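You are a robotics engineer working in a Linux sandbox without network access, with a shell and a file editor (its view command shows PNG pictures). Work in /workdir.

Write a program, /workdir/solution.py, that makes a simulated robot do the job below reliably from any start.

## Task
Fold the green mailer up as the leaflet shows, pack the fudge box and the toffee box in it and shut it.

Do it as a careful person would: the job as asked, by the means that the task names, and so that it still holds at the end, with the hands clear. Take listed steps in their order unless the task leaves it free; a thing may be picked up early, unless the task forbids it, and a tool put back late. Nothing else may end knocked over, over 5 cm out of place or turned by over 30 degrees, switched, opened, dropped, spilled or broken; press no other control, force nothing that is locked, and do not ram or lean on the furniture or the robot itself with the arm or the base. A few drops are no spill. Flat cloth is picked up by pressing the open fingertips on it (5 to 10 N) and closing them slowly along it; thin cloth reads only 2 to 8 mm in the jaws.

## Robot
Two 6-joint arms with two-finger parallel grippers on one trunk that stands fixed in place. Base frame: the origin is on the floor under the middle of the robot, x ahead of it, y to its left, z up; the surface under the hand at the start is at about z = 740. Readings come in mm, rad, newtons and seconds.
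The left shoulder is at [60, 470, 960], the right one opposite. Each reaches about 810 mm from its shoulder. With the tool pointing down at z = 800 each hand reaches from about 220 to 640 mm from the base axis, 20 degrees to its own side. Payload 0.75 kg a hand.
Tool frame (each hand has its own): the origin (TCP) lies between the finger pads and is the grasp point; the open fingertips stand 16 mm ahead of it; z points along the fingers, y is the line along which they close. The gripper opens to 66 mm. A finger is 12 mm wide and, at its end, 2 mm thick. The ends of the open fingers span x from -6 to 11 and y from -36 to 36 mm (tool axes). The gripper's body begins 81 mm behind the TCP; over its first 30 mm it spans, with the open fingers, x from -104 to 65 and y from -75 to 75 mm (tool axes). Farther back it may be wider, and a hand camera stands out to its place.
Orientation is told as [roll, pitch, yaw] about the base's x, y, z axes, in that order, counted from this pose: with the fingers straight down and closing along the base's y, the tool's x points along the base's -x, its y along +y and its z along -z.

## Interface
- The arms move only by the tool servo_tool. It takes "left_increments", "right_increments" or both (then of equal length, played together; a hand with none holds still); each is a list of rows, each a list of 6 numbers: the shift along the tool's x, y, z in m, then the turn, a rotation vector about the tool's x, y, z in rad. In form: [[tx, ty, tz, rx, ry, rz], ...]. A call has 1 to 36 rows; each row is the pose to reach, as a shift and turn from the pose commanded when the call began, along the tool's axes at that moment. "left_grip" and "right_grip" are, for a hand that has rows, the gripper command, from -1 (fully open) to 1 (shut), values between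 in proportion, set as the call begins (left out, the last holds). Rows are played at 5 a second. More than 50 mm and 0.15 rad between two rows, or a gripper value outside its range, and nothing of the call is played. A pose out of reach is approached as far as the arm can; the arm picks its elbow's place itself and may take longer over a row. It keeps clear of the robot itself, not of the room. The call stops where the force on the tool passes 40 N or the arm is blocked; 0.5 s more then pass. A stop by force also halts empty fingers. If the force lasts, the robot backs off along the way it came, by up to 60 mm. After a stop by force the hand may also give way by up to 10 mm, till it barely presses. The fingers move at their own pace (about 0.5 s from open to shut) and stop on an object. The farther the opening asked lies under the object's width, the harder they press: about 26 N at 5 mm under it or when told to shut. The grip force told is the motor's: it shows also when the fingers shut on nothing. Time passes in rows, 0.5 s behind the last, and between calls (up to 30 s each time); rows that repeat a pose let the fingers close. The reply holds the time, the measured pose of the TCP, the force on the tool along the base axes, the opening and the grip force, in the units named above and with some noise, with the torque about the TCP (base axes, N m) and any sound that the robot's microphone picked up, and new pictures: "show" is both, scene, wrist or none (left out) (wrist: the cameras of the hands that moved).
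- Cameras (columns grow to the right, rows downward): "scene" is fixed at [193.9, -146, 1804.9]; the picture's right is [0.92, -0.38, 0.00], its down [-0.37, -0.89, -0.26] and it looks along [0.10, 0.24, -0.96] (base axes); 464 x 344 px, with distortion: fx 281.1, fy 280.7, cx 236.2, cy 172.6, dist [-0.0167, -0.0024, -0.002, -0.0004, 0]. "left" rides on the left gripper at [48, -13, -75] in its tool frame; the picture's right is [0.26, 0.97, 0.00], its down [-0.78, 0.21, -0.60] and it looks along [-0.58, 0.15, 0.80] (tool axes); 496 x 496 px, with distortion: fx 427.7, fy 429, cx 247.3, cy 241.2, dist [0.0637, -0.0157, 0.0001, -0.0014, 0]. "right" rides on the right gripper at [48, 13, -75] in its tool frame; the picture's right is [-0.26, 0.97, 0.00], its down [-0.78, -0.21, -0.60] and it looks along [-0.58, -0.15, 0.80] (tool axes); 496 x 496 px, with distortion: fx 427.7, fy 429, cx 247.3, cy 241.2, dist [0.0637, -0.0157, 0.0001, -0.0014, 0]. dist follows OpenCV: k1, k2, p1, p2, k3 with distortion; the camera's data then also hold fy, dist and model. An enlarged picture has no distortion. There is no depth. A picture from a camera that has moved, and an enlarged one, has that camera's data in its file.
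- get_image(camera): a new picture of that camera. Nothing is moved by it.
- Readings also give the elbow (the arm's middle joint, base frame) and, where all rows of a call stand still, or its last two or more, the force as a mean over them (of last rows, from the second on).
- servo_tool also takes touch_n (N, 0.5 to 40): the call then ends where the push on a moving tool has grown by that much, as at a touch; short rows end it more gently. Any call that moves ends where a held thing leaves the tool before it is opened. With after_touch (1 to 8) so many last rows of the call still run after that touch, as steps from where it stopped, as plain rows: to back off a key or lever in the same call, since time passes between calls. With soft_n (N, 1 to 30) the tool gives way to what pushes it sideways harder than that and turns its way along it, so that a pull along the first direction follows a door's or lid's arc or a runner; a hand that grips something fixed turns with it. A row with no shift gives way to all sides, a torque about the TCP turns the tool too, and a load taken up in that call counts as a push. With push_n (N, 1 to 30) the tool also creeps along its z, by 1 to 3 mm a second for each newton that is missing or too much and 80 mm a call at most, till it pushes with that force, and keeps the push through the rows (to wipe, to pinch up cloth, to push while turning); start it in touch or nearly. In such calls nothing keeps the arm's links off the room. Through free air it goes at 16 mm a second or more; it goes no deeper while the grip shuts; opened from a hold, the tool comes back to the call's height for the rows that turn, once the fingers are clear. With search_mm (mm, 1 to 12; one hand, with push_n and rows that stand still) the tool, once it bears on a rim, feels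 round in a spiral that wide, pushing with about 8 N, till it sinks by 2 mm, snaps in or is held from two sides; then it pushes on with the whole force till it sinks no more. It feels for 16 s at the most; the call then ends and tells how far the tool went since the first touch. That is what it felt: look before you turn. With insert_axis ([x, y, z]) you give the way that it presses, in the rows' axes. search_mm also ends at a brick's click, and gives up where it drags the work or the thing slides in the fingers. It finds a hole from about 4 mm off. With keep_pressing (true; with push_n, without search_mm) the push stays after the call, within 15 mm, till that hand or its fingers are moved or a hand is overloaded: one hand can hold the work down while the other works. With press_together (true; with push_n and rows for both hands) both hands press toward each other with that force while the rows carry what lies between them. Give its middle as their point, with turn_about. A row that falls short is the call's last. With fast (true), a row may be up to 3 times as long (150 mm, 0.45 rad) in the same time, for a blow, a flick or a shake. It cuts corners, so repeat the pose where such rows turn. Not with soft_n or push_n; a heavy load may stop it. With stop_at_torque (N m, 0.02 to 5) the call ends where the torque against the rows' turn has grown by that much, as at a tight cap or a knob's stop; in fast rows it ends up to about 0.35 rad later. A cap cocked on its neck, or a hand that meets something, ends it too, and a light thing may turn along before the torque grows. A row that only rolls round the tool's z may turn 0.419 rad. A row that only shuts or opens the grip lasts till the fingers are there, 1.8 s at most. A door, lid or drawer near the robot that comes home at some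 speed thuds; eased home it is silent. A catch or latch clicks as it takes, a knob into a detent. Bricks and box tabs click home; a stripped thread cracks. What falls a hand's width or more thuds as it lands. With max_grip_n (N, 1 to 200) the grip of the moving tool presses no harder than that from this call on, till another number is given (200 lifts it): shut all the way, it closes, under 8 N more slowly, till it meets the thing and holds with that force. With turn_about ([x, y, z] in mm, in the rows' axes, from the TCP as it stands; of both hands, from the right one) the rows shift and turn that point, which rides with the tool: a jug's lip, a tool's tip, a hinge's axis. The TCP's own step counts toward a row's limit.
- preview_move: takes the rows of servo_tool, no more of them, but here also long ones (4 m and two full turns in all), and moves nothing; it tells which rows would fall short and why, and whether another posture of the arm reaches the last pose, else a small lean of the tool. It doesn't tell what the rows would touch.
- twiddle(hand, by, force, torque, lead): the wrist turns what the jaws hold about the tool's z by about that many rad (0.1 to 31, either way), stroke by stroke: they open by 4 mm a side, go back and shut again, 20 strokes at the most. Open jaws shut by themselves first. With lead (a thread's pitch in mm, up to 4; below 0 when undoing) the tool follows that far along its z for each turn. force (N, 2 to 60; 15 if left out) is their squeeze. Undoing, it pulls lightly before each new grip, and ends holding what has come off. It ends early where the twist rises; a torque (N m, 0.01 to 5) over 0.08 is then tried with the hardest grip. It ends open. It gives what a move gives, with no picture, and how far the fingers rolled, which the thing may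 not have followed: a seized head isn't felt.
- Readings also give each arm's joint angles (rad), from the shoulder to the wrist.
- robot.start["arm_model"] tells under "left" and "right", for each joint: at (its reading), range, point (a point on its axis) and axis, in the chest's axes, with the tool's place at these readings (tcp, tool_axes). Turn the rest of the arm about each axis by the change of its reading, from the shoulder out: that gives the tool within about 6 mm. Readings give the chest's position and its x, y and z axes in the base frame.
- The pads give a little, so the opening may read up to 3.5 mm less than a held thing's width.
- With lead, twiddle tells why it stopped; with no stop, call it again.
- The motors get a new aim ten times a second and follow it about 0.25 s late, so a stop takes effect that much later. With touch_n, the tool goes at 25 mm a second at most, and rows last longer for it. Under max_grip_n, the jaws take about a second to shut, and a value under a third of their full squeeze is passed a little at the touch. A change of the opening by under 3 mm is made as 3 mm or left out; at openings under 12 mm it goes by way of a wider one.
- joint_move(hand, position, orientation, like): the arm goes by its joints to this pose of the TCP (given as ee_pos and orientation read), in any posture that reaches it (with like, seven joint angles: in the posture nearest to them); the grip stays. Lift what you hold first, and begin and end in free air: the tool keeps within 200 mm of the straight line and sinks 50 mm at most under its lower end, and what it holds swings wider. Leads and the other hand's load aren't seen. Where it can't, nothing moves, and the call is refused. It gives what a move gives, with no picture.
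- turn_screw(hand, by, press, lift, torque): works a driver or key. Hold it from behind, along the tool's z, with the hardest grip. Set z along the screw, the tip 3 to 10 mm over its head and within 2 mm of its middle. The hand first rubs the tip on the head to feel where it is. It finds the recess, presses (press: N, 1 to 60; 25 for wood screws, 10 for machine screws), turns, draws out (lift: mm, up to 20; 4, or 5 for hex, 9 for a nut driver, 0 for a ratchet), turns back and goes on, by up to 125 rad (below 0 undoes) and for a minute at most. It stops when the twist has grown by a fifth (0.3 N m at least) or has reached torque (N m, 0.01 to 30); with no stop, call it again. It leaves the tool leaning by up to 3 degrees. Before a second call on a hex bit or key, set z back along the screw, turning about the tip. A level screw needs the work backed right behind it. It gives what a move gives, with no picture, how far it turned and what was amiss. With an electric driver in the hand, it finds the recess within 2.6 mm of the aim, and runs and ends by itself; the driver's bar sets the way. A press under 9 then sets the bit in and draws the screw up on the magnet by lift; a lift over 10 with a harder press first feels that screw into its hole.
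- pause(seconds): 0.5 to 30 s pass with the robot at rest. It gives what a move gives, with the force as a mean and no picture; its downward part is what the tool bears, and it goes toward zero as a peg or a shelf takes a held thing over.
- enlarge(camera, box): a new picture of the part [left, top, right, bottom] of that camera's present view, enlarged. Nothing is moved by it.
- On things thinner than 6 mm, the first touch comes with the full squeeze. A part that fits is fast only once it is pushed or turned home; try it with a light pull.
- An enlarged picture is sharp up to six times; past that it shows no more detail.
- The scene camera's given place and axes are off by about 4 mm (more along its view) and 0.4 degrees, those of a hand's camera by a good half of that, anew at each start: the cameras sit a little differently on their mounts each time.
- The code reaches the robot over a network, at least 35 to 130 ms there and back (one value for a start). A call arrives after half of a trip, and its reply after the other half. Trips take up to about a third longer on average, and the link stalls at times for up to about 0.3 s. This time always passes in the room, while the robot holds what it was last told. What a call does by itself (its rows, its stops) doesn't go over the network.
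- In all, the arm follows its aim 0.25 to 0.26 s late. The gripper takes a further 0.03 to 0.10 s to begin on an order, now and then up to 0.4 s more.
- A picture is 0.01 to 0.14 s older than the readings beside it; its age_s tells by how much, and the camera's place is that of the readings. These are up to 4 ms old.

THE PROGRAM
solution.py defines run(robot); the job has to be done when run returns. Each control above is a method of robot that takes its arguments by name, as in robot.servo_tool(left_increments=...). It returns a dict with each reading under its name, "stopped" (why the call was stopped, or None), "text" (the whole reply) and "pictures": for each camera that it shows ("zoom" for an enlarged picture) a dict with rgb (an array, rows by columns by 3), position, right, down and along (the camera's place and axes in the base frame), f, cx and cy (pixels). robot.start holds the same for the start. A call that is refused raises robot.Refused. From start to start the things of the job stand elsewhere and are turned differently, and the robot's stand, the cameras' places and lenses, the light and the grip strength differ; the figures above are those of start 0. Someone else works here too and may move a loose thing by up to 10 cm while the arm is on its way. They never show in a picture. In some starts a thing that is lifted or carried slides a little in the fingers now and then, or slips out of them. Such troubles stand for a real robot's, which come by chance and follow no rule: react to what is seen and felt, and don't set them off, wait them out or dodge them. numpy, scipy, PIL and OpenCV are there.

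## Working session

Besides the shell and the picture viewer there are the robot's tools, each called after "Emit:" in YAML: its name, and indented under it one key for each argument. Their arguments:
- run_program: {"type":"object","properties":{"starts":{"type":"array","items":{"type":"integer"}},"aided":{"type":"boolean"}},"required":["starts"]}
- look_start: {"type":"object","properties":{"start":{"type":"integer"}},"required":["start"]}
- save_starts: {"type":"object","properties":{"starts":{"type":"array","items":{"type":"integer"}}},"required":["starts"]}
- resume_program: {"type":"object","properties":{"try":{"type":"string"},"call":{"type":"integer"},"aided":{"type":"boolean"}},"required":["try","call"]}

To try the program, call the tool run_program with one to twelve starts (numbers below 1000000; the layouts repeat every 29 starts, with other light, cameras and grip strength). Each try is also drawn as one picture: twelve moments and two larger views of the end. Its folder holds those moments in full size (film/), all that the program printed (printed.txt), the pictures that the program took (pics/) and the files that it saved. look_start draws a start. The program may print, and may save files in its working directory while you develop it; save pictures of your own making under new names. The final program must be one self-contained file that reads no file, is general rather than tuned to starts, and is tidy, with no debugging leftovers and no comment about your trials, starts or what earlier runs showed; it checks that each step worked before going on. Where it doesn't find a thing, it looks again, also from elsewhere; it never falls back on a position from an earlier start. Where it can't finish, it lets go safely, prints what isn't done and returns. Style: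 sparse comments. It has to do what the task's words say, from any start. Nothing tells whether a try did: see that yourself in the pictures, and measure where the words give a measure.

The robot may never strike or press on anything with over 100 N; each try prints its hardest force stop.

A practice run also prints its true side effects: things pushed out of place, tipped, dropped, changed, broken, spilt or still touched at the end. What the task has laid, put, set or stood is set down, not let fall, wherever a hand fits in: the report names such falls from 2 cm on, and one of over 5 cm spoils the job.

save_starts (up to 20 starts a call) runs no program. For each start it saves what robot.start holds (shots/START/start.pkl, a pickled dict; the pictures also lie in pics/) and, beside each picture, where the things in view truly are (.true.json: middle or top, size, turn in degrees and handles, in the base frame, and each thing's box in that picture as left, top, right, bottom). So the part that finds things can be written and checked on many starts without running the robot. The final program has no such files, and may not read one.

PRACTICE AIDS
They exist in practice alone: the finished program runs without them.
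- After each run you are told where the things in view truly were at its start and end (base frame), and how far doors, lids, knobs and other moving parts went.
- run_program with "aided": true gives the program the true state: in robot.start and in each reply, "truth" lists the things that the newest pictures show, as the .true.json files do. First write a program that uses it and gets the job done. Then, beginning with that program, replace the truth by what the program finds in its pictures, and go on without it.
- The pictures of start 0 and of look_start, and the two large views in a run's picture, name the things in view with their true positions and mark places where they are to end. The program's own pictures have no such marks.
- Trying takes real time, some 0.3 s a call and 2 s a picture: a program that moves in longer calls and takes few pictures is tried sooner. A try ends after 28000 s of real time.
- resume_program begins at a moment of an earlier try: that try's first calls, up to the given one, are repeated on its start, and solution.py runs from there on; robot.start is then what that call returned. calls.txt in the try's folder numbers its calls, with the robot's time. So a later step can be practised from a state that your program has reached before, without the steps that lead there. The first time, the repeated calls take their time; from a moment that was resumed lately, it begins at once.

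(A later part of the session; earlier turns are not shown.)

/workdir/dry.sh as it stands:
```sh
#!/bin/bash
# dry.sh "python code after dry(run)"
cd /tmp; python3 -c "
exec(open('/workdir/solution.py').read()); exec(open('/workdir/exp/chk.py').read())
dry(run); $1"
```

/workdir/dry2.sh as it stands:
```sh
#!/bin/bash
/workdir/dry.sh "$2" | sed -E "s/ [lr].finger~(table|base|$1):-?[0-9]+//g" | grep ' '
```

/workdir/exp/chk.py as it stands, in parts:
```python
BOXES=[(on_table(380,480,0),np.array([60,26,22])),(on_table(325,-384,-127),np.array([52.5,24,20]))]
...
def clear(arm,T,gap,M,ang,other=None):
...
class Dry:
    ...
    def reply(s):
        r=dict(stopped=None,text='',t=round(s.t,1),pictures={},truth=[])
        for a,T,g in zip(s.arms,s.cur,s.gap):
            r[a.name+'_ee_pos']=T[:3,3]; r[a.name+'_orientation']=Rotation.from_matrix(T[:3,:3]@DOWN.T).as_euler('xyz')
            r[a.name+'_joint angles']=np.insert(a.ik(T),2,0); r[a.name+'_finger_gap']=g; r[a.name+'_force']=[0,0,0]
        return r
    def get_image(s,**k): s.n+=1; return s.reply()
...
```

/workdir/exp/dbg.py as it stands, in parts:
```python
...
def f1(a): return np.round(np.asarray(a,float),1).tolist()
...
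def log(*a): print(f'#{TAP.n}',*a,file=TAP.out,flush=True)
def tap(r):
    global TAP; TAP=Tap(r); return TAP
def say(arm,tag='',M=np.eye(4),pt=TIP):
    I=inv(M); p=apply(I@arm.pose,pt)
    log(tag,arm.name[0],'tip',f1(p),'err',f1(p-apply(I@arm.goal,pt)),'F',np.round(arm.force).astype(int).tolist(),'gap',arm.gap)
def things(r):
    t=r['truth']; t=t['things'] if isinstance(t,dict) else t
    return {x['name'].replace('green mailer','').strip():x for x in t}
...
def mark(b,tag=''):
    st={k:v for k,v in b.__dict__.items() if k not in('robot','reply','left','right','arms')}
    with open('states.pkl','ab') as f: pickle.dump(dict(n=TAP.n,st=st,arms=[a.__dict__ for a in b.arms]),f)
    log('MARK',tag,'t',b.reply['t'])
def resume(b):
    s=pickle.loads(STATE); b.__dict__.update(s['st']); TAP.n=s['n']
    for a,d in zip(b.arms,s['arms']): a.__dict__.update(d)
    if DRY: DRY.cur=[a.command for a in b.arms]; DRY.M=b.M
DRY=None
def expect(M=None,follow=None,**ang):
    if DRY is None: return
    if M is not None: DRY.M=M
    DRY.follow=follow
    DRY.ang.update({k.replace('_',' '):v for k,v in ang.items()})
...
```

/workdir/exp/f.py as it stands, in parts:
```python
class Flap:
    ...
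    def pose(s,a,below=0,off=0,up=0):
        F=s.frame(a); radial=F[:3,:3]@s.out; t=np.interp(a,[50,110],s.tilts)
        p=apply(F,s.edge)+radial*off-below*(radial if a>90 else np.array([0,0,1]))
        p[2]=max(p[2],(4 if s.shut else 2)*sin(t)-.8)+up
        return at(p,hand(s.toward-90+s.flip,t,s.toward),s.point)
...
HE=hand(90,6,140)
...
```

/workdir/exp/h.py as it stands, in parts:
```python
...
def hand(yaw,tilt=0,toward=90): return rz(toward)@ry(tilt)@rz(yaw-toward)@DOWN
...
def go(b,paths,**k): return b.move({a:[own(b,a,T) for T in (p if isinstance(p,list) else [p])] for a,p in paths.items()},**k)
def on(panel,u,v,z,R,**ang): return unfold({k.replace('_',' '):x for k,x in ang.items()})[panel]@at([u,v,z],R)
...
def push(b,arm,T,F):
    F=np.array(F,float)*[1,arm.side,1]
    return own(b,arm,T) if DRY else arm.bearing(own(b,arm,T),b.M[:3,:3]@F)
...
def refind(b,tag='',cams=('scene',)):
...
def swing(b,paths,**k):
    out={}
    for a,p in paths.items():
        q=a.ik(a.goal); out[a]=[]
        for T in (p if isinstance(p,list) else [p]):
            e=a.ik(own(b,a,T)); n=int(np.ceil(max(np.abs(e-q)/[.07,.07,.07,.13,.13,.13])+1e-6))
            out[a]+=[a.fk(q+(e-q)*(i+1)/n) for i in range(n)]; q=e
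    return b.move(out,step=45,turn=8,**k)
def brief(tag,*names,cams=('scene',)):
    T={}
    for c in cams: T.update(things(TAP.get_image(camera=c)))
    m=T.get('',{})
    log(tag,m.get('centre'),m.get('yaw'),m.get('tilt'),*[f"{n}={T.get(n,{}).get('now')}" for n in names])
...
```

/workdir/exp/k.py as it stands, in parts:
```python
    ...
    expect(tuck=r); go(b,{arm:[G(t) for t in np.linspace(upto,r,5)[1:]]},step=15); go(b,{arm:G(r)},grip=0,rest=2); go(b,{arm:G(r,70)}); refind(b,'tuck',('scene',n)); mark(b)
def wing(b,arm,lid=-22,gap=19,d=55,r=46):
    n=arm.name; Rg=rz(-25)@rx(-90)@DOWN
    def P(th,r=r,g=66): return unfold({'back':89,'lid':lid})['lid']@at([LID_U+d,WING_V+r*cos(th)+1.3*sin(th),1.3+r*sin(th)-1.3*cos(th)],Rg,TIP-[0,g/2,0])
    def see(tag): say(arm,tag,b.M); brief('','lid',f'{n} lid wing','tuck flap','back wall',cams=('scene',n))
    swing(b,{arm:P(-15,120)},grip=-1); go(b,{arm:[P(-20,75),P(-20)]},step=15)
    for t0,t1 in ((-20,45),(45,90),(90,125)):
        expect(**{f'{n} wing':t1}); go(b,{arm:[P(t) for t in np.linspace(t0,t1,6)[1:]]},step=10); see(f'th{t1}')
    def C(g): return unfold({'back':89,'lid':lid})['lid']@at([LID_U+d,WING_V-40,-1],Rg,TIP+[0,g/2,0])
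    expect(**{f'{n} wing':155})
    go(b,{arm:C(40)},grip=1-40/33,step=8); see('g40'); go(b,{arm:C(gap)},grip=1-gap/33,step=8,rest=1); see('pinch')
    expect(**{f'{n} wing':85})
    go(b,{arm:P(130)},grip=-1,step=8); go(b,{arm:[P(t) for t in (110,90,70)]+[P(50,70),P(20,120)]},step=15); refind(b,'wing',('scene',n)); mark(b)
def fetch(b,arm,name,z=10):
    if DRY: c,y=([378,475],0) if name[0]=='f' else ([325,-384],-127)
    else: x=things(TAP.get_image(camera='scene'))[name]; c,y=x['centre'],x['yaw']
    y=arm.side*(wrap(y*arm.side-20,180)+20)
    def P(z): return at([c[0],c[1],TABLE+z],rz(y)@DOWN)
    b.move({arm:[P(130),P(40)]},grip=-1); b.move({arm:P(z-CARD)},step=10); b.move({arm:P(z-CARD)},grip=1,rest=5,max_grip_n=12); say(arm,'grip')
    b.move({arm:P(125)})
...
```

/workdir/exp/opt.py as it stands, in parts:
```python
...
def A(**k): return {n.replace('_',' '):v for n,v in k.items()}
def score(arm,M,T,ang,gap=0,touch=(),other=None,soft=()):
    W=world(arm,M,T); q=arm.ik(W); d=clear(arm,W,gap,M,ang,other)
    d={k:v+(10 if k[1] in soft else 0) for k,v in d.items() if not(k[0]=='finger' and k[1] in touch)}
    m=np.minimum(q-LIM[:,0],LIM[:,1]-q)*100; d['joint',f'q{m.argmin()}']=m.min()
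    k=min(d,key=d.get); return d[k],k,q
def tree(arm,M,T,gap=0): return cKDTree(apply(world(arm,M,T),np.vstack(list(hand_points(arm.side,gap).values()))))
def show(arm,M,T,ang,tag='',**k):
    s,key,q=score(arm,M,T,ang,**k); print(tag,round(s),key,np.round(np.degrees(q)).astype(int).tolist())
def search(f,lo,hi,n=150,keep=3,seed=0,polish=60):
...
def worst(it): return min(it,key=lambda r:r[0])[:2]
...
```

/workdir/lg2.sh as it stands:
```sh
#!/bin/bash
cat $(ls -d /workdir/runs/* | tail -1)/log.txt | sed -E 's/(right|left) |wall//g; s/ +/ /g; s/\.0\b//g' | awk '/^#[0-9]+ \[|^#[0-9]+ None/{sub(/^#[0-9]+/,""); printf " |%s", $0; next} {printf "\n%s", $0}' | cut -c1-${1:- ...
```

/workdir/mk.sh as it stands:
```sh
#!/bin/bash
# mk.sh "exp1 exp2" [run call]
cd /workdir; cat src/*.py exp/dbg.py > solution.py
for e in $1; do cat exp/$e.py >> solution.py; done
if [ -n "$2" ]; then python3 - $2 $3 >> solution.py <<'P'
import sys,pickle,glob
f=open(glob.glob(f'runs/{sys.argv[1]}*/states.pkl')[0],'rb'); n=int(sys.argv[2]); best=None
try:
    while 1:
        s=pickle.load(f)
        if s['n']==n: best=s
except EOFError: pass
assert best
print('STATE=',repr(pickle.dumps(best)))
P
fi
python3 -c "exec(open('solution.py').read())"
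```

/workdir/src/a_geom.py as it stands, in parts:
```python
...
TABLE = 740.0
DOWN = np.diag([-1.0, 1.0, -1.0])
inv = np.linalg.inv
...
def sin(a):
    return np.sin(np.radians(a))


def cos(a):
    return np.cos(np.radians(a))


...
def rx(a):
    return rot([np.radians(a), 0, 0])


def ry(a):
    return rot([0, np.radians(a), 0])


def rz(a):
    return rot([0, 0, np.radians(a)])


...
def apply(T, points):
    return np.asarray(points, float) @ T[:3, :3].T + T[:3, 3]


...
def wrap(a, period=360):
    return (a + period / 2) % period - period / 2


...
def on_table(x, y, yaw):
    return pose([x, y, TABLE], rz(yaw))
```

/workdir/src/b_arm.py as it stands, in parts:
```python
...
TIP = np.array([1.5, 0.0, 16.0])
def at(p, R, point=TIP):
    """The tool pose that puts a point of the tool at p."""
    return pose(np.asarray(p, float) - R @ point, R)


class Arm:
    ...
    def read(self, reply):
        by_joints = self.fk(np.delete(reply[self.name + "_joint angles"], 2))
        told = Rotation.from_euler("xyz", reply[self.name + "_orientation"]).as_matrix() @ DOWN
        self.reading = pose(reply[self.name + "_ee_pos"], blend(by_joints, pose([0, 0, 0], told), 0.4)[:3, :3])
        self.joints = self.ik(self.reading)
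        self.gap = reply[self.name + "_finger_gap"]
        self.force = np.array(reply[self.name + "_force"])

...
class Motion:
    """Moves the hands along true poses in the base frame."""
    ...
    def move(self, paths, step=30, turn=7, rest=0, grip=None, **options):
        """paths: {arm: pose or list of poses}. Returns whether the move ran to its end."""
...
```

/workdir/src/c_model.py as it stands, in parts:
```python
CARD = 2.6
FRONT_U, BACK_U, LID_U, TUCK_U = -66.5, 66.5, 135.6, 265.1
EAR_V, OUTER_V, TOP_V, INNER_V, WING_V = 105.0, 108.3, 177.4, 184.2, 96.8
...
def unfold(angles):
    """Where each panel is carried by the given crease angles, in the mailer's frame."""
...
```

```bash
cd /workdir; python3 - <<'E'
s=open('exp/k.py').read(); s=s[:s.index('def fetch')]
s+='''def fetch(b,arm,name,z=7,off=0):
    if DRY: c,y=([378,475],0) if name[0]=='f' else ([325,-384],-127)
    else: x=things(TAP.get_image(camera='scene'))[name]; c,y=x['centre'],x['yaw']
    y=arm.side*(wrap(y*arm.side+60,180)-60)
    def P(z): return at([c[0],c[1],TABLE+z],rz(y)@DOWN,TIP+[-off,0,0])
    b.move({arm:[P(130),P(40)]},grip=-1); b.move({arm:P(z)},step=10); b.move({arm:P(z)},grip=1,rest=5,max_grip_n=12); say(arm,'grip')
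    b.move({arm:P(125)})
def pack(b,first,second):
    H=hand(-90)
    def see(arm,tag): say(arm,tag,b.M); T=things(TAP.get_image(camera='scene')); T.update(things(TAP.get_image(camera=arm.name))); log(*[(n,f1(apply(inv(b.M),T[n]['centre'])),T[n]['yaw'],T[n].get('tilt')) for n in ('','toffee box','fudge box') if n in T])
    a=first; fetch(b,a,'toffee box'); Hp=hand(-90,20,180)
    def E(u,z,v=32): return at([u,v,z],Hp,TIP+[0,24,7])
    go(b,{a:[at([-40,220,125],H),E(-40,110),E(-20,90),E(0,50),E(10,22)]},step=20); go(b,{a:E(12,1.5)},step=6,rest=1); see(a,'down')
    go(b,{a:E(10,2.5)},grip=1-57/33,rest=2,max_grip_n=200); see(a,'open'); go(b,{a:E(0,30)},step=10); see(a,'placed')
    go(b,{a:[E(-20,90),E(-45,110),at([-60,240,130],H)]}); refind(b,'',('scene',)); mark(b)
    a=second; fetch(b,a,'fudge box',off=8); Hq=hand(-90,3,0)
    def Q(u,z): return at([u,33,z],Hq)
    go(b,{a:[at([-40,220,125],H),at([-40,33,120],H),at([-30,33,95],H),Q(-24,45)]},step=20); go(b,{a:[Q(-21,28),Q(-16,9)]},step=5,rest=1); see(a,'down')
    go(b,{a:Q(-14,9)},grip=1-59/33,rest=2,max_grip_n=200); go(b,{a:Q(-16,36)},step=10); see(a,'placed')
    go(b,{a:[at([-40,33,120],H),at([-60,240,130],H)]}); refind(b,'',('scene',)); mark(b)
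'''
open('exp/k.py','w').write(s)
E
./mk.sh "h f g k x20" 052 407 && ./dry2.sh 'Rwing|box.' "print(hand(-90)@[0,1,0], hand(-90)@[1,0,0])"
```

```text
1 r.rail~front:8 r.rail~lid:7
19 r.finger~lid:0
22 r.finger~lid:0
37 r.rail~front:7 r.finger~front:2 r.cam~front:0 r.cam~Rfront ear:8 r.cam~Router:12 r.cam~Rtop:6 r.cam~Rinner:5
40 r.rail~front:9 r.finger~front:0 r.cam~front:0 r.cam~Rfront ear:8 r.cam~Router:12 r.cam~Rtop:7 r.cam~Rinner:5
43 r.finger~front:0 r.cam~front:5 r.cam~Rfront ear:12 r.cam~Rtop:9 r.cam~Rinner:8
46 r.finger~front:0
53 l.rail~lid:12
56 l.rail~lid:10 l.finger~front:3
time 91.69999999999997 calls 61
[1.000000e+00 6.123234e-17 0.000000e+00] [-6.123234e-17  1.000000e+00  0.000000e+00]
```

```bash
cd /workdir; sed -i 's/TIP+\[0,24,7\]/TIP+[0,-24,7]/' exp/k.py; ./mk.sh "h f g k x20" 052 407 && ./dry2.sh 'Rwing|box.'
```

```text
1 r.rail~front:8 r.rail~lid:7
19 r.finger~lid:0
22 r.finger~lid:0
37 r.rail~front:8 r.cam~Rtop:11 r.cam~Rinner:11
40 r.rail~front:9 r.cam~Rtop:12 r.cam~Rinner:12
53 l.rail~lid:12
56 l.rail~lid:10 l.finger~front:3
time 91.89999999999996 calls 61
```

```bash
cd /workdir; sed -i 's/Hp=hand(-90,20,180)/Hp=hand(-90,18,180)/' exp/k.py; ./mk.sh "h f g k x20" 052 407 && ./dry2.sh 'Rwing|box.'
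```

```text
1 r.rail~front:8 r.rail~lid:7
19 r.finger~lid:0
22 r.finger~lid:0
37 r.rail~front:11 r.rail~lid:10 r.cam~Rtop:12 r.cam~Rinner:12
40 r.rail~lid:12 r.finger~back:1 r.finger~lid:2
53 l.rail~lid:12
56 l.rail~lid:10 l.finger~front:3
time 91.89999999999996 calls 61
```

Emit:
resume_program:
  try: "052_start16"
  call: 407
  aided: true

```text
start 16: the program ran to its end; ended at 690 s after 64 calls; force stops 0; side effects: none; picture: runs/053_start16/film.png
truly, at the start (base frame, mm): green mailer middle [292.0, -4.0, 741.0], turned -86.0 degrees; fudge box middle [381.0, 320.0, 751.0], turned -11.0 degrees; green mailer inside top [296.0, -3.0, 743.0], turned -86.0 degrees; toffee box middle [325.0, -384.0, 750.0], turned -127.0 degrees; green mailer left outer wall middle [283.0, 139.0, 741.0], turned to 0.0 degrees (shut 90.0, open 0.0); green mailer left back ear middle [383.0, 137.0, 741.0], turned to 0.0 degrees (shut 90.0, open 0.0); green mailer left wall top middle [280.0, 177.0, 741.0], turned to 0.0 degrees (shut 90.0, open 0.0); green mailer left inner wall middle [278.0, 214.0, 741.0], turned to 0.0 degrees (shut 90.0, open 0.0); green mailer left front ear middle [184.0, 125.0, 741.0], turned to -0.0 degrees (shut 90.0, open 0.0); green mailer back wall middle [392.0, 3.0, 741.0], turned to -0.0 degrees (shut 90.0, open 0.0); green mailer left lid wing middle [485.0, 131.0, 741.0], turned to 0.0 degrees (shut 90.0, open 0.0); green mailer right wall top middle [303.0, -184.0, 741.0], turned to 0.0 degrees (shut 90.0, open 0.0); green mailer right outer wall middle [300.0, -146.0, 741.0], turned to 0.0 degrees (shut 90.0, open 0.0); green mailer right inner wall middle [305.0, -221.0, 741.0], turned to 0.0 degrees (shut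 90.0, open 0.0); green mailer right back ear middle [399.0, -132.0, 741.0], turned to 0.0 degrees (shut 90.0, open 0.0); green mailer right front ear middle [200.0, -145.0, 741.0], turned to -0.0 degrees (shut 90.0, open 0.0)
truly, at the end (base frame, mm): green mailer middle [450.0, 79.0, 741.0], turned -116.0 degrees; fudge box middle [445.0, 103.0, 754.0], turned -116.0 degrees; green mailer inside top [454.0, 77.0, 743.0], turned -116.0 degrees; toffee box middle [399.0, -82.0, 750.0], turned -113.0 degrees; green mailer left wall top middle [497.0, 173.0, 811.0], turned to 81.8 degrees (shut 90.0, open 0.0); green mailer left lid wing middle [548.0, 143.0, 881.0], turned to 81.2 degrees (shut 90.0, open 0.0); green mailer left inner wall middle [495.0, 170.0, 777.0], turned to 97.6 degrees (shut 90.0, open 0.0); green mailer front wall middle [390.0, 109.0, 776.0], turned to 89.1 degrees (shut 90.0, open 0.0); green mailer lid middle [525.0, 42.0, 873.0], turned to -14.0 degrees (shut 90.0, open 0.0); green mailer tuck flap middle [519.0, 45.0, 957.0], turned to 62.9 degrees (shut 90.0, open 0.0); green mailer back wall middle [510.0, 49.0, 776.0], turned to 89.3 degrees (shut 90.0, open 0.0); green mailer right wall top middle [404.0, -15.0, 811.0], turned to 81.5 degrees (shut 90.0, open 0.0); green mailer right lid wing middle [465.0, -65.0, 876.0], turned to 15.5 degrees (shut 90.0, open 0.0); green mailer right front ear middle [371.0, 1.0, 775.0], turned to 89.6 degrees (shut 90.0, open 0.0); green mailer right outer wall middle [402.0, -18.0, 776.0], turned to 89.7 degrees (shut 90.0, open 0.0); green mailer right inner wall middle [405.0, -12.0, 777.0], turned to 97.8 degrees (shut 90.0, open 0.0)
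truly, parts that move: green mailer left outer wall turns from 90 (shut) to 0 (open) degrees: 0 at the start, 0 to 89.7 on the way, 89.7 at the end; green mailer left back ear turns from 90 (shut) to 0 (open) degrees: 0 at the start, 0 to 89.6 on the way, 89.6 at the end; green mailer left wall top turns from 90 (shut) to 0 (open) degrees: 0 at the start, 0 to 81.8 on the way, 81.8 at the end; green mailer left inner wall turns from 90 (shut) to 0 (open) degrees: 0 at the start, 0 to 98.3 on the way, 97.6 at the end; green mailer left front ear turns from 90 (shut) to 0 (open) degrees: -0 at the start, -0 to -0 on the way, -0 at the end; green mailer back wall turns from 90 (shut) to 0 (open) degrees: -0 at the start, -0 to 91.1 on the way, 89.3 at the end; green mailer left lid wing turns from 90 (shut) to 0 (open) degrees: 0 at the start, 0 to 160.9 on the way, 81.2 at the end; green mailer right wall top turns from 90 (shut) to 0 (open) degrees: 0 at the start, 0 to 81.5 on the way, 81.5 at the end
```

```bash
cd /workdir; ./lg2.sh
```

```text
#413 landed l tip [-7.8, 29.4, 3.1] err [2.2, -0.6, 2] F [-6, 7, 3] gap 0
#414 holds l tip [-7.7, 30.2, 2.5] err [9.5, -10.1, 21.7] F [9, -14, 15] gap 0
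#417 th45 r tip [92.8, -134.5, 117.6] err [3.2, -4.3, -3.3] F [12, 0, -5] gap 65.5 | [399, 5, 741] -93 0 lid=-7.5 lid wing=18.5 tuck flap=None back =91.1
#420 th90 r tip [83.8, -105.9, 124.5] err [7.5, -7.8, -1.8] F [-6, -11, 2] gap 65.5 | [399, 6, 741] -93 0 lid=-1.2 lid wing=50.3 tuck flap=75.5 back =91.1
#423 th125 r tip [101.3, -89.1, 121.2] err [18, -17.6, -2.2] F [-4, -16, 4] gap 65.1 | [403, 11, 741] -91 0 lid=-0.5 lid wing=45.8 tuck flap=70.1 back =91.1
#426 g40 r tip [95.5, -80.8, 122.3] err [23.6, -24, -5.7] F [15, -13, -5] gap 39.1 | [403, 13, 742] -90 0 lid=-1.4 lid wing=25.6 tuck flap=70.1 back =91.1
#429 pinch r tip [97.4, -72, 125.7] err [15.8, -15.2, 1.7] F [-8, -16, 6] gap 18.9 | [408, 16, 741] -87 0 lid=-2.3 lid wing=27.6 tuck flap=70.1 back =90.8
#435 wing ([380, -41, 741], -26, 0) F 87 B 88 lid -14 tk - |L fe - be - w 90,82,98 wg 84 |R fe 90 be - w 90,81,98 wg 19
#435 M [379.8, -41.5] -26
#435 MARK t 628.1
#439 MARK t 642.2
#443 grip r tip [325.2, -383.4, 746.5] err [0.2, 0.6, -0.5] F [6, 2, 0] gap 47.2
#446 down r tip [34.6, -32.2, 16.2] err [2, -0.2, 0.6] F [2, 3, 4] gap 47.1
#448 ('', [11.6, 138.6, 1], -117, 0) ('toffee box', [33.7, -29.7, 25], -113, 20) ('fudge box', [-228.2, 463.3, 11], 0, 0)
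#449 open r tip [30.6, -33.5, 16] err [-0, -1.5, -0.5] F [6, 9, -4] gap 57.1
#451 ('', [11.6, 138.6, 1], -117, 0) ('toffee box', [35.1, -27.9, 10], -113, 0) ('fudge box', [-228.2, 463.3, 11], 0, 0)
#452 placed r tip [22, -32.8, 43.2] err [1.3, -0.8, -0.9] F [5, 7, -4] gap 57.1
#454 ('', [11.6, 138.6, 1], -117, 0) ('toffee box', [35.1, -27.9, 10], -113, 0) ('fudge box', [-228.2, 463.3, 11], 0, 0)
#456 ([451, 78, 741], -27, 0) F 89 B 89 lid -15 tk 63 |L fe - be 90 w 90,82,98 wg 81 |R fe 90 be - w -,82,98 wg -
#456 M [451.5, 78.1] -26.7
#456 MARK t 666.2
#460 grip l tip [368.5, 469.9, 745.7] err [-1.5, -5.1, -1.3] F [-1, -1, 0] gap 50.5
#463 down l tip [-16.1, 32.5, 9.2] err [-0.1, -0.5, 0.2] F [-9, 9, 3] gap 50.4
#465 ('', [-0.4, -0.3, 1], -117, 0) ('toffee box', [25, -166.6, 10], -113, 0) ('fudge box', [-15.6, 18.9, 15], -116, 2)
#467 placed l tip [-17.9, 32.5, 35.4] err [-1.9, -0.5, -0.6] F [4, -3, -5] gap 59.4
#469 ('', [-1.7, 0.2, 1], -116, 0) ('toffee box', [25, -166.6, 10], -113, 0) ('fudge box', [-17, 19.4, 14], -116, 0)
#471 ([450, 79, 741], -26, 0) F 89 B 89 lid -14 tk 63 |L fe - be 90 w -,82,98 wg 81 |R fe 90 be - w 90,82,- wg 16
#471 M [450.4, 79.3] -26.4
#471 MARK t 689.5
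```

```bash
cd /workdir
cat > /tmp/s.py <<'E'
exec(open('/workdir/exp/opt.py').read())
BOXES.clear()
M=on_table(400,0,0)
base=A(back=89,front=89,lid=-22,left_back_ear=89,left_front_ear=89,right_back_ear=89,right_front_ear=89,right_top=80,right_inner=100,right_outer=90,left_top=80,left_inner=100,left_outer=90,tuck=76,right_wing=84)
H=at([-10,55,CARD],hand(90,14,125)); 
print(score(R,M,H,base,touch=('base','table'))[:2])
ot=tree(R,M,H)
for top in (100,140):
  for flip in (0,180):
    def f(x):
        phi,d,r=x
        out=[]
        for th in (0,45,90,top):
            T=on('left wing',LID_U+d,WING_V+r,1.3,rz(-phi)@rx(-90)@DOWN@rz(flip),back=89,lid=-22,left_wing=th)
            s=score(L,M,T,dict(base,**{'left wing':th}),touch=('left wing',),other=ot); out.append((s[0],s[1]+(th,)))
        return worst(out)
    print(top,flip); search(f,[0,60,40],[70,92,48],n=25,keep=1,polish=15)
E
python3 /tmp/s.py
```

```text
(np.float64(0.0), ('rail', 'right wing'))
100 0
[3, 92, 47] 33.8 ('joint', 'q4', 45)
100 180
[3, 90, 46] 34.4 ('joint', 'q4', 45)
140 0
[45, 69, 40] -10.4 ('joint', 'q2', 140)
140 180
[45, 69, 40] -10.4 ('joint', 'q2', 140)
```

```bash
cd /workdir; cat > /tmp/s.py <<'E'
exec(open('/workdir/exp/opt.py').read())
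BOXES.clear()
M=on_table(400,0,0)
base=A(back=89,front=89,lid=-22,left_back_ear=89,left_front_ear=89,right_back_ear=89,right_front_ear=89,right_top=80,right_inner=100,right_outer=90,left_top=80,left_inner=100,left_outer=90,tuck=76,right_wing=84)
for name,H in (('a',at([-10,30,CARD],HE)),('b',at([-12,46,CARD],hand(-90,6,140))),('c',at([-15,46,CARD],hand(90,4,140)))):
    print(name,score(R,M,H,base,touch=('base','table'))[:2])
ot=tree(R,M,at([-10,30,CARD],HE))
for flip in (0,180):
  for phi in (0,15,30):
    print(flip,phi)
    for th in (0,45,100,115):
        T=on('left wing',LID_U+80,WING_V+44,1.3,rz(-phi)@rx(-90)@DOWN@rz(flip),back=89,lid=-22,left_wing=th)
        show(L,M,T,dict(base,**{'left wing':th}),f'  {th}',touch=('left wing',),other=ot)
E
sed -i "1a exec(open('/workdir/exp/f.py').read())" /tmp/s.py; python3 /tmp/s.py
```

```text
a (np.float64(19.166383985106386), ('rail', 'lid'))
b (np.float64(2.698538774826716), ('cam', 'right top'))
c (np.float64(20.687345078373617), ('finger', 'front'))
0 0
  0 41 ('joint', 'q1') [14, 48, 92, 101, 81, -118]
  45 26 ('joint', 'q3') [35, 23, 125, 163, 43, -154]
  100 2 ('rail', 'hand') [64, 36, 91, -80, 65, 117]
  115 1 ('rail', 'hand') [65, 49, 68, -70, 83, 106]
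0 15
  0 41 ('finger', 'lid') [15, 44, 87, 85, 74, -106]
  45 9 ('joint', 'q4') [33, 18, 119, 132, 22, -125]
  100 3 ('rail', 'hand') [61, 33, 85, -61, 60, 100]
  115 3 ('rail', 'hand') [62, 46, 63, -55, 81, 95]
0 30
  0 40 ('finger', 'lid') [17, 42, 79, 68, 73, -91]
  45 8 ('joint', 'q4') [32, 18, 108, 60, 22, -55]
  100 8 ('rail', 'hand') [57, 33, 77, -41, 62, 82]
  115 1 ('rail', 'hand') [58, 46, 55, -40, 83, 85]
180 0
  0 27 ('big', 'table') [15, 48, 93, 101, 81, 61]
  45 26 ('joint', 'q3') [35, 24, 125, 163, 44, 26]
  100 2 ('rail', 'hand') [64, 37, 91, -80, 65, -62]
  115 2 ('body', 'hand') [65, 49, 69, -70, 82, -74]
180 15
  0 41 ('finger', 'lid') [15, 44, 88, 85, 74, 74]
  45 9 ('joint', 'q4') [33, 19, 119, 133, 23, 53]
  100 5 ('rail', 'hand') [61, 33, 86, -61, 60, -79]
  115 2 ('rail', 'hand') [63, 46, 63, -55, 81, -84]
180 30
  0 40 ('finger', 'lid') [16, 42, 80, 68, 73, 88]
  45 7 ('joint', 'q4') [32, 18, 109, 61, 21, 124]
  100 8 ('rail', 'hand') [57, 33, 78, -41, 62, -98]
  115 1 ('body', 'hand') [59, 46, 55, -40, 83, -95]
```

```bash
cd /workdir; python3 - <<'E'
s=open('exp/k.py').read(); a=s.index('def wing'); c=s.index('def fetch')
s=s[:a]+'''def wing(b,arm,lid=-22,gap=19,d=54,r=48):
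    n=arm.name; Rg=rz(-25)@rx(-90)@DOWN
    def Lf(give=0): return unfold({'back':89.5,'lid':lid+give})['lid']
    def P(th,r=r,give=0): return Lf(give)@at([LID_U+d,WING_V+r*cos(th)+1.3*sin(th),1.3+r*sin(th)-1.3*cos(th)],Rg,TIP-[0,33,0])
    def F(th,f=5): return push(b,arm,P(th,r,np.interp(th,[-10,20,60,90,120],[0,10,10,5,0])),Lf()[:3,:3]@[0,-sin(th),cos(th)]*np.interp(th,[-10,15],[0,f]))
    def see(tag): say(arm,tag,b.M); brief('','lid',f'{n} lid wing','tuck flap','back wall',cams=('scene',n))
    swing(b,{arm:P(-15,120)},grip=-1); go(b,{arm:[P(-20,75),P(-20)]},step=15)
    for t0,t1 in ((-20,20),(20,55),(55,90),(90,125)):
        expect(**{f'{n} wing':t1}); b.move({arm:[F(t) for t in np.linspace(t0,t1,5)[1:]]},step=10); see(f'th{t1}')
    def C(g): return Lf()@at([LID_U+d,WING_V-40,-1],Rg,TIP+[0,g/2,0])
    expect(**{f'{n} wing':155})
    go(b,{arm:C(40)},grip=1-40/33,step=8); see('g40'); go(b,{arm:C(gap)},grip=1-gap/33,step=8,rest=1); see('pinch')
    expect(**{f'{n} wing':85})
    go(b,{arm:P(130)},grip=-1,step=8); go(b,{arm:[P(t) for t in (110,90,70)]+[P(50,70),P(20,120)]},step=15); refind(b,'wing',('scene',n)); mark(b)
'''+s[c:]
open('exp/k.py','w').write(s)
E
./mk.sh "h f g k x20" 052 407 && ./dry2.sh 'Rwing|box.' | tail -8
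```

```text
1 r.rail~front:8 r.rail~lid:7
22 r.finger~lid:0
25 r.finger~lid:0
40 r.rail~front:11 r.rail~lid:10 r.cam~Rtop:12 r.cam~Rinner:12
43 r.rail~lid:12 r.finger~back:1 r.finger~lid:2
56 l.rail~lid:12
59 l.rail~lid:10 l.finger~front:3
time 91.99999999999997 calls 64
```

Emit:
resume_program:
  try: "052_start16"
  call: 407
  aided: true

```text
start 16: the program ran to its end; ended at 687 s after 66 calls; force stops 0; side effects: xmas toffee was dropped, not set down; toffee box was let fall 5 cm into its place; picture: runs/054_start16/film.png
truly, at the start (base frame, mm): green mailer middle [292.0, -4.0, 741.0], turned -86.0 degrees; fudge box middle [381.0, 320.0, 751.0], turned -11.0 degrees; green mailer inside top [296.0, -3.0, 743.0], turned -86.0 degrees; toffee box middle [325.0, -384.0, 750.0], turned -127.0 degrees; green mailer left outer wall middle [283.0, 139.0, 741.0], turned to 0.0 degrees (shut 90.0, open 0.0); green mailer left back ear middle [383.0, 137.0, 741.0], turned to 0.0 degrees (shut 90.0, open 0.0); green mailer left wall top middle [280.0, 177.0, 741.0], turned to 0.0 degrees (shut 90.0, open 0.0); green mailer left inner wall middle [278.0, 214.0, 741.0], turned to 0.0 degrees (shut 90.0, open 0.0); green mailer left front ear middle [184.0, 125.0, 741.0], turned to -0.0 degrees (shut 90.0, open 0.0); green mailer back wall middle [392.0, 3.0, 741.0], turned to -0.0 degrees (shut 90.0, open 0.0); green mailer left lid wing middle [485.0, 131.0, 741.0], turned to 0.0 degrees (shut 90.0, open 0.0); green mailer right wall top middle [303.0, -184.0, 741.0], turned to 0.0 degrees (shut 90.0, open 0.0); green mailer right outer wall middle [300.0, -146.0, 741.0], turned to 0.0 degrees (shut 90.0, open 0.0); green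 mailer right inner wall middle [305.0, -221.0, 741.0], turned to 0.0 degrees (shut 90.0, open 0.0); green mailer right back ear middle [399.0, -132.0, 741.0], turned to 0.0 degrees (shut 90.0, open 0.0); green mailer right front ear middle [200.0, -145.0, 741.0], turned to -0.0 degrees (shut 90.0, open 0.0)
truly, at the end (base frame, mm): green mailer middle [398.0, 5.0, 741.0], turned -92.0 degrees; fudge box middle [385.0, 21.0, 754.0], turned -93.0 degrees; green mailer inside top [402.0, 5.0, 743.0], turned -92.0 degrees; toffee box middle [324.0, -385.0, 750.0], turned -128.0 degrees; green mailer left wall top middle [402.0, 110.0, 811.0], turned to 81.2 degrees (shut 90.0, open 0.0); green mailer left front ear middle [365.0, 111.0, 775.0], turned to 89.6 degrees (shut 90.0, open 0.0); green mailer right wall top middle [393.0, -100.0, 811.0], turned to 81.2 degrees (shut 90.0, open 0.0); green mailer left inner wall middle [402.0, 106.0, 778.0], turned to 98.1 degrees (shut 90.0, open 0.0); green mailer right front ear middle [357.0, -99.0, 775.0], turned to 89.6 degrees (shut 90.0, open 0.0); green mailer left lid wing middle [467.0, 102.0, 881.0], turned to 84.0 degrees (shut 90.0, open 0.0); green mailer right outer wall middle [393.0, -103.0, 776.0], turned to 89.7 degrees (shut 90.0, open 0.0); green mailer right inner wall middle [394.0, -96.0, 778.0], turned to 98.1 degrees (shut 90.0, open 0.0); green mailer left back ear middle [439.0, 108.0, 775.0], turned to 89.6 degrees (shut 90.0, open 0.0); green mailer right lid wing middle [459.0, -99.0, 881.0], turned to 81.2 degrees (shut 90.0, open 0.0); green mailer right back ear middle [430.0, -102.0, 775.0], turned to 89.6 degrees (shut 90.0, open 0.0); green mailer front wall middle [331.0, 8.0, 776.0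], turned to 89.2 degrees (shut 90.0, open 0.0)
truly, parts that move: green mailer left outer wall turns from 90 (shut) to 0 (open) degrees: 0 at the start, 0 to 89.7 on the way, 89.7 at the end; green mailer left back ear turns from 90 (shut) to 0 (open) degrees: 0 at the start, 0 to 89.6 on the way, 89.6 at the end; green mailer left wall top turns from 90 (shut) to 0 (open) degrees: 0 at the start, 0 to 81.2 on the way, 81.2 at the end; green mailer left inner wall turns from 90 (shut) to 0 (open) degrees: 0 at the start, 0 to 98.2 on the way, 98.1 at the end; green mailer left front ear turns from 90 (shut) to 0 (open) degrees: -0 at the start, -0 to 89.6 on the way, 89.6 at the end; green mailer back wall turns from 90 (shut) to 0 (open) degrees: -0 at the start, -0 to 91.1 on the way, 89.6 at the end; green mailer left lid wing turns from 90 (shut) to 0 (open) degrees: 0 at the start, 0 to 84.2 on the way, 84 at the end; green mailer right wall top turns from 90 (shut) to 0 (open) degrees: 0 at the start, 0 to 81.2 on the way, 81.2 at the end
```

```bash
cd /workdir; ./lg2.sh
```

```text
#413 landed l tip [-10, 30.5, 2.7] err [0, 0.5, 1.6] F [-3, 1, 8] gap 0
#414 holds l tip [-9.9, 31.4, 2.4] err [9.4, -10, 21.8] F [9, -14, 17] gap 0
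#417 th20 r tip [89.4, -140.3, 118.1] err [1.9, -4.5, -2.9] F [11, 1, -6] gap 65.5 | [400, 5, 741] -93 0 lid=-6.8 lid wing=20.7 tuck flap=None back =91.1
#420 th55 r tip [67.2, -120.3, 124.9] err [2.5, -2.5, -1.4] F [10, 1, -5] gap 65.7 | [400, 5, 741] -93 0 lid=-7.3 lid wing=57.7 tuck flap=75.6 back =91.1
#423 th90 r tip [63.9, -94.2, 125] err [0.5, -2, -3.2] F [-8, -5, 2] gap 65.8 | [400, 5, 741] -93 0 lid=-15 lid wing=91.6 tuck flap=75.6 back =91.1
#426 th125 r tip [80.3, -68.8, 122] err [-0.5, -0.5, -1.9] F [-9, -5, 3] gap 66 | [400, 5, 741] -93 0 lid=-21.8 lid wing=125.1 tuck flap=75.6 back =89.9
#429 g40 r tip [71.5, -59.3, 124.4] err [1, -2.5, -2.7] F [10, 2, 0] gap 40.2 | [400, 5, 741] -93 0 lid=-23.8 lid wing=134.3 tuck flap=75.6 back =89.5
#432 pinch r tip [80.2, -56.5, 123.1] err [0.1, 0.3, -0.1] F [-9, -4, 3] gap 18.3 | [400, 5, 741] -93 0 lid=-22.6 lid wing=158 tuck flap=75.6 back =89.9
#438 wing ([400, 5, 741], -3, 0) F 89 B 90 lid -21 tk - |L fe - be 90 w 90,81,98 wg 84 |R fe 90 be - w 90,81,98 wg 81
#438 M [399.8, 5] -3.3
#438 MARK t 628.5
#441 MARK t 640.5
#445 grip r tip [324.9, -382.5, 746.6] err [-0.1, 1.5, -0.4] F [4, 1, 1] gap 47.2
#446 >> stopped in row 4 (hand): the held thing the tool; the commanded pose is now the measured one
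#448 down r tip [36.4, -32.2, 15.4] err [3.7, -0.2, -0.2] F [1, 2, 2] gap 0
#450 ('', [0.2, 0, 1], -93, 0) ('toffee box', [-53.5, -393.7, 10], -128, 0) ('fudge box', [-48.4, 468, 11], 0, 0)
#451 open r tip [32, -34.4, 11.7] err [1.4, -2.4, -4.8] F [7, 11, -4] gap 56.9
#453 ('', [2.3, -0.9, 1], -93, 0) ('toffee box', [-53.5, -393.7, 10], -128, 0) ('fudge box', [-48.4, 468, 11], 0, 0)
#454 placed r tip [21.6, -33.5, 40.3] err [0.9, -1.5, -3.8] F [8, 10, -5] gap 56.9
#456 ('', [2.3, -0.9, 1], -93, 0) ('toffee box', [-53.5, -393.7, 10], -128, 0) ('fudge box', [-48.4, 468, 11], 0, 0)
#458 ([402, 4, 741], -3, 0) F 90 B - lid -20 tk - |L fe - be 90 w 90,81,98 wg 84 |R fe 90 be - w 90,81,98 wg 81
#458 M [401.5, 4.2] -3
#458 MARK t 664.5
#462 grip l tip [366, 471.7, 743] err [-4, -3.3, -4] F [-3, 0, 0] gap 50.5
#465 down l tip [-17.9, 32, 6] err [-1.9, -1, -3] F [-10, 11, 6] gap 50.4
#467 ('', [-1.5, 0.7, 1], -93, 0) ('toffee box', [-57.2, -392.7, 10], -128, 0) ('fudge box', [-18.4, 16.9, 15], -93, 3)
#469 placed l tip [-18.4, 31.9, 31.2] err [-2.4, -1.1, -4.8] F [7, -8, -4] gap 59.4
#471 ('', [-3.5, 0.6, 1], -92, 0) ('toffee box', [-57.2, -392.7, 10], -128, 0) ('fudge box', [-17.3, 15.9, 14], -93, 0)
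#473 ([398, 5, 741], -2, 0) F 89 B - lid -20 tk - |L fe - be 90 w -,81,98 wg 84 |R fe 90 be 90 w 90,81,98 wg 81
#473 M [397.5, 5.2] -2.4
#473 MARK t 686.7
```

```bash
cd /workdir; grep -n -E '^ *#?44[3-8]' runs/054_start16/calls.txt | cut -c1-330; echo; grep -n -E '^ *#?44[0-5]' runs/053_start16/calls.txt | cut -c1-200; grep '>>' runs/054_start16/log.txt
```

```text
443:443 646.0 s servo_tool
444:444 647.3 s servo_tool
445:445 649.1 s servo_tool
446:446 651.3 s servo_tool
447:447 657.1 s servo_tool
448:448 658.6 s servo_tool

440:440 642.2 s get_image
441:441 648.4 s servo_tool
442:442 649.7 s servo_tool
443:443 651.5 s servo_tool
444:444 652.9 s servo_tool
445:445 658.8 s servo_tool
#446 >> stopped in row 4 (right hand): the held thing left the tool; the commanded pose is now the measured one
```

```bash
cd /workdir
python3 - <<'E'
s=open('exp/k.py').read()
s=s.replace("""    b.move({arm:P(125)})
def pack""","""    log('force',b.reply[arm.name+'_gripper_force'])
    if not b.move({arm:P(125)}):
        b.move({arm:P(125)},grip=-1); fetch(b,arm,name,z,off)
def pack""")
s+='''def shut(b,arm,lid=-21,vc=20,rA=42,phi=50):
    n=arm.name
    def pts(l,t):
        F=unfold({'back':90,'lid':l,'tuck':t}); return apply(F['tuck'],[TUCK_U+rA,vc,0]),F
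    def V(l,t,nrm):
        A,F=pts(l,t); Rh=ry(-nrm)@rx(-(90-phi))@rz(-90)@DOWN
        return at(A,Rh,TIP-[0,33,0])
    def chord(l,t):
        A,F=pts(l,t); q=apply(inv(F['lid']),A); return l-90+np.degrees(np.arcsin(q[2]/66))
    def see(tag): say(arm,tag,b.M,TIP-[0,33*arm.side,0]); brief('','lid','tuck flap','back wall','front wall','left lid wing','right lid wing',cams=('scene',n))
    K=[(-21,76),(-10,88),(0,96),(10,102),(20,106),(30,108),(40,110),(50,112),(58,113),(63,113),(68,110)]
    def Fo(l,t):
        fa=7*min(1,(t-76)/12); fb=4.5*np.interp(l,[10,20],[0,1]); a=l+t-90; return [fa*sin(a)-fb*cos(l),0,-fa*cos(a)-fb*sin(l)]
    def W(l,t): return V(l,t,max(chord(l,t),np.interp(l,[-21,20,30],[-5,-33,-60])))
    swing(b,{arm:[at([0,230,250],hand(-90,30,90)),pose([0,0,25])@W(*K[0])]},grip=-1); go(b,{arm:W(*K[0])},step=8)
    for l,t in K[1:]:
        expect(lid=l,tuck=t); b.move({arm:push(b,arm,W(l,t),Fo(l,t))},step=8,turn=5); see(f'{l},{t} want {f1(pts(l,t)[0])}')
        if l==50: mark(b)
    mark(b)
    def B(l,d,nrm): return at(apply(unfold({'back':90,'lid':l})['lid'],[LID_U+d,vc,0]),ry(-nrm)@rx(-(90-phi))@rz(-90)@DOWN,TIP+[0,33,0])
    for l,d,nrm in ((70,80,8),(75,84,0),(82,84,0),(90,84,0),(93,84,0)):
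        expect(lid=min(l,90),tuck=100); b.move({arm:push(b,arm,B(l,d,nrm),[0,0,-6])},step=6,turn=5); see(f'B{l}')
    go(b,{arm:[B(90,84,0),pose([0,0,80])@B(90,84,0)]},step=8); refind(b,'released',('scene',n)); mark(b)
'''
open('exp/k.py','w').write(s)
E
cat > exp/x21.py <<'E'
def run(robot):
    b=Motion(tap(robot)); L,R=b.arms; resume(b); expect(back=89,front=89,lid=-21,left_back_ear=89,left_front_ear=89,right_back_ear=89,right_front_ear=89,right_top=80,right_inner=100,right_outer=90,left_top=80,left_inner=100,left_outer=90,tuck=76,left_wing=84,right_wing=84)
    pack(b,R,L)
    shut(b,L)
E
./mk.sh "h f g k x21" 054 441 && ./dry2.sh 'Rwing|box.' "n=len(DRY.poses); draw([n-75,n-52,n-30,n-12],views=((-60,25),(0,0),(90,0)))"
```

```text
Traceback (most recent call last):
  File "<string>", line 3, in <module>
    dry(run); n=len(DRY.poses); draw([n-75,n-52,n-30,n-12],views=((-60,25),(0,0),(90,0)))
    ~~~^^^^^
  File "<string>", line 72, in dry
  File "<string>", line 628, in run
  File "<string>", line 593, in pack
  File "<string>", line 587, in fetch
KeyError: 'right_gripper_force'
```

```bash
cd /workdir; sed -i "s/r\[a.name+'_force'\]=\[0,0,0\]/r[a.name+'_force']=[0,0,0]; r[a.name+'_gripper_force']=0/" exp/chk.py; ./dry2.sh 'Rwing|box.' "n=len(DRY.poses); draw([n-75,n-52,n-30,n-12],views=((-60,25),(0,0),(90,0)))"
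```

```text
6 r.rail~front:11 r.rail~lid:10 r.cam~Rtop:12 r.cam~Rinner:12
9 r.rail~lid:12 r.finger~back:1 r.finger~lid:2
22 l.rail~lid:12
25 l.rail~lid:10 l.finger~front:3
32 l.finger~tuck:0
33 l.finger~tuck:0
36 l.finger~tuck:0
39 l.finger~tuck:0 l.cam~lid:5 l.cam~tuck:8 l.cam~Lwing:10
42 l.finger~lid:0 l.finger~tuck:1 l.cam~lid:0 l.cam~tuck:5 l.cam~Lwing:3
45 l.finger~lid:0 l.finger~tuck:1 l.cam~lid:1 l.cam~tuck:5 l.cam~Lwing:3
48 l.finger~lid:0 l.finger~tuck:1 l.cam~lid:0 l.cam~tuck:5 l.cam~Lwing:2
51 l.finger~lid:0 l.finger~tuck:0 l.cam~lid:0 l.cam~tuck:5 l.cam~Lwing:2
54 l.finger~lid:0 l.finger~tuck:0 l.cam~lid:0 l.cam~tuck:5 l.cam~Lwing:2
57 l.finger~lid:0 l.finger~tuck:0 l.cam~lid:0 l.cam~tuck:5 l.cam~Lwing:2
60 l.finger~lid:0 l.finger~tuck:0 l.cam~lid:0 l.cam~tuck:5 l.cam~Lwing:2
63 l.finger~lid:0 l.finger~tuck:0 l.cam~lid:3 l.cam~tuck:8 l.cam~Lwing:7
66 l.finger~lid:0
69 l.finger~lid:0
72 l.finger~lid:0
75 l.finger~lid:0
78 l.finger~lid:0
time 68.4 calls 80
```

View /workdir/pics/z.png

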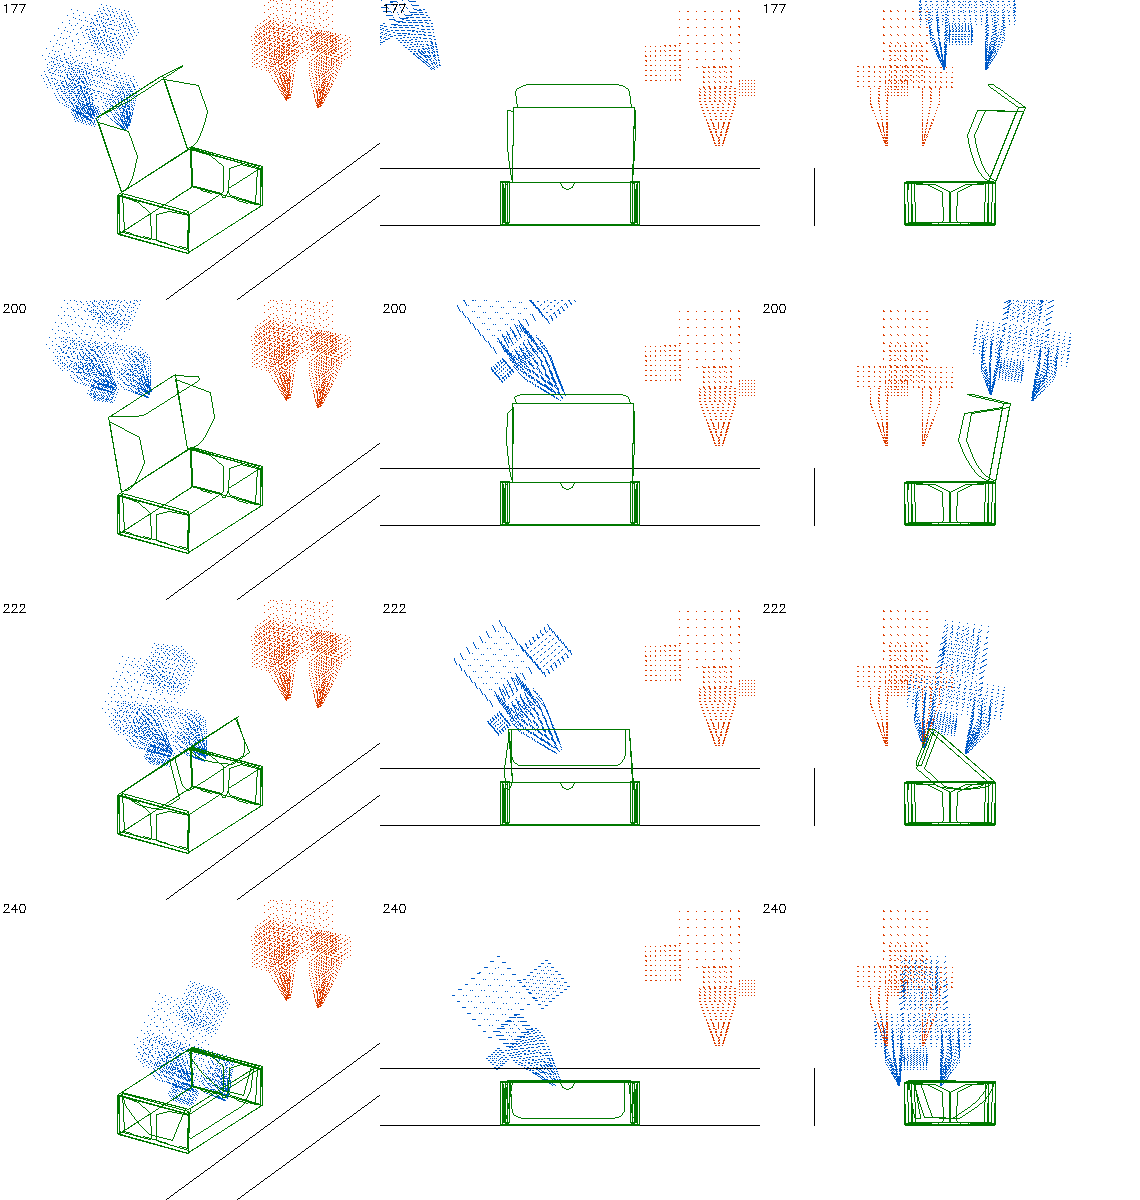

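```bash
cd /workdir; sed -i 's/vc=20,rA=42,phi=50/vc=45,rA=42,phi=55/' exp/k.py; ./mk.sh "h f g k x21" 054 441; ./dry2.sh 'Rwing|box.|lid|tuck'
```

```text
6 r.rail~front:11 r.rail~lid:10 r.cam~Rtop:12 r.cam~Rinner:12
9 r.rail~lid:12 r.finger~back:1
22 l.rail~lid:12
25 l.rail~lid:10 l.finger~front:3
time 68.4 calls 80
```

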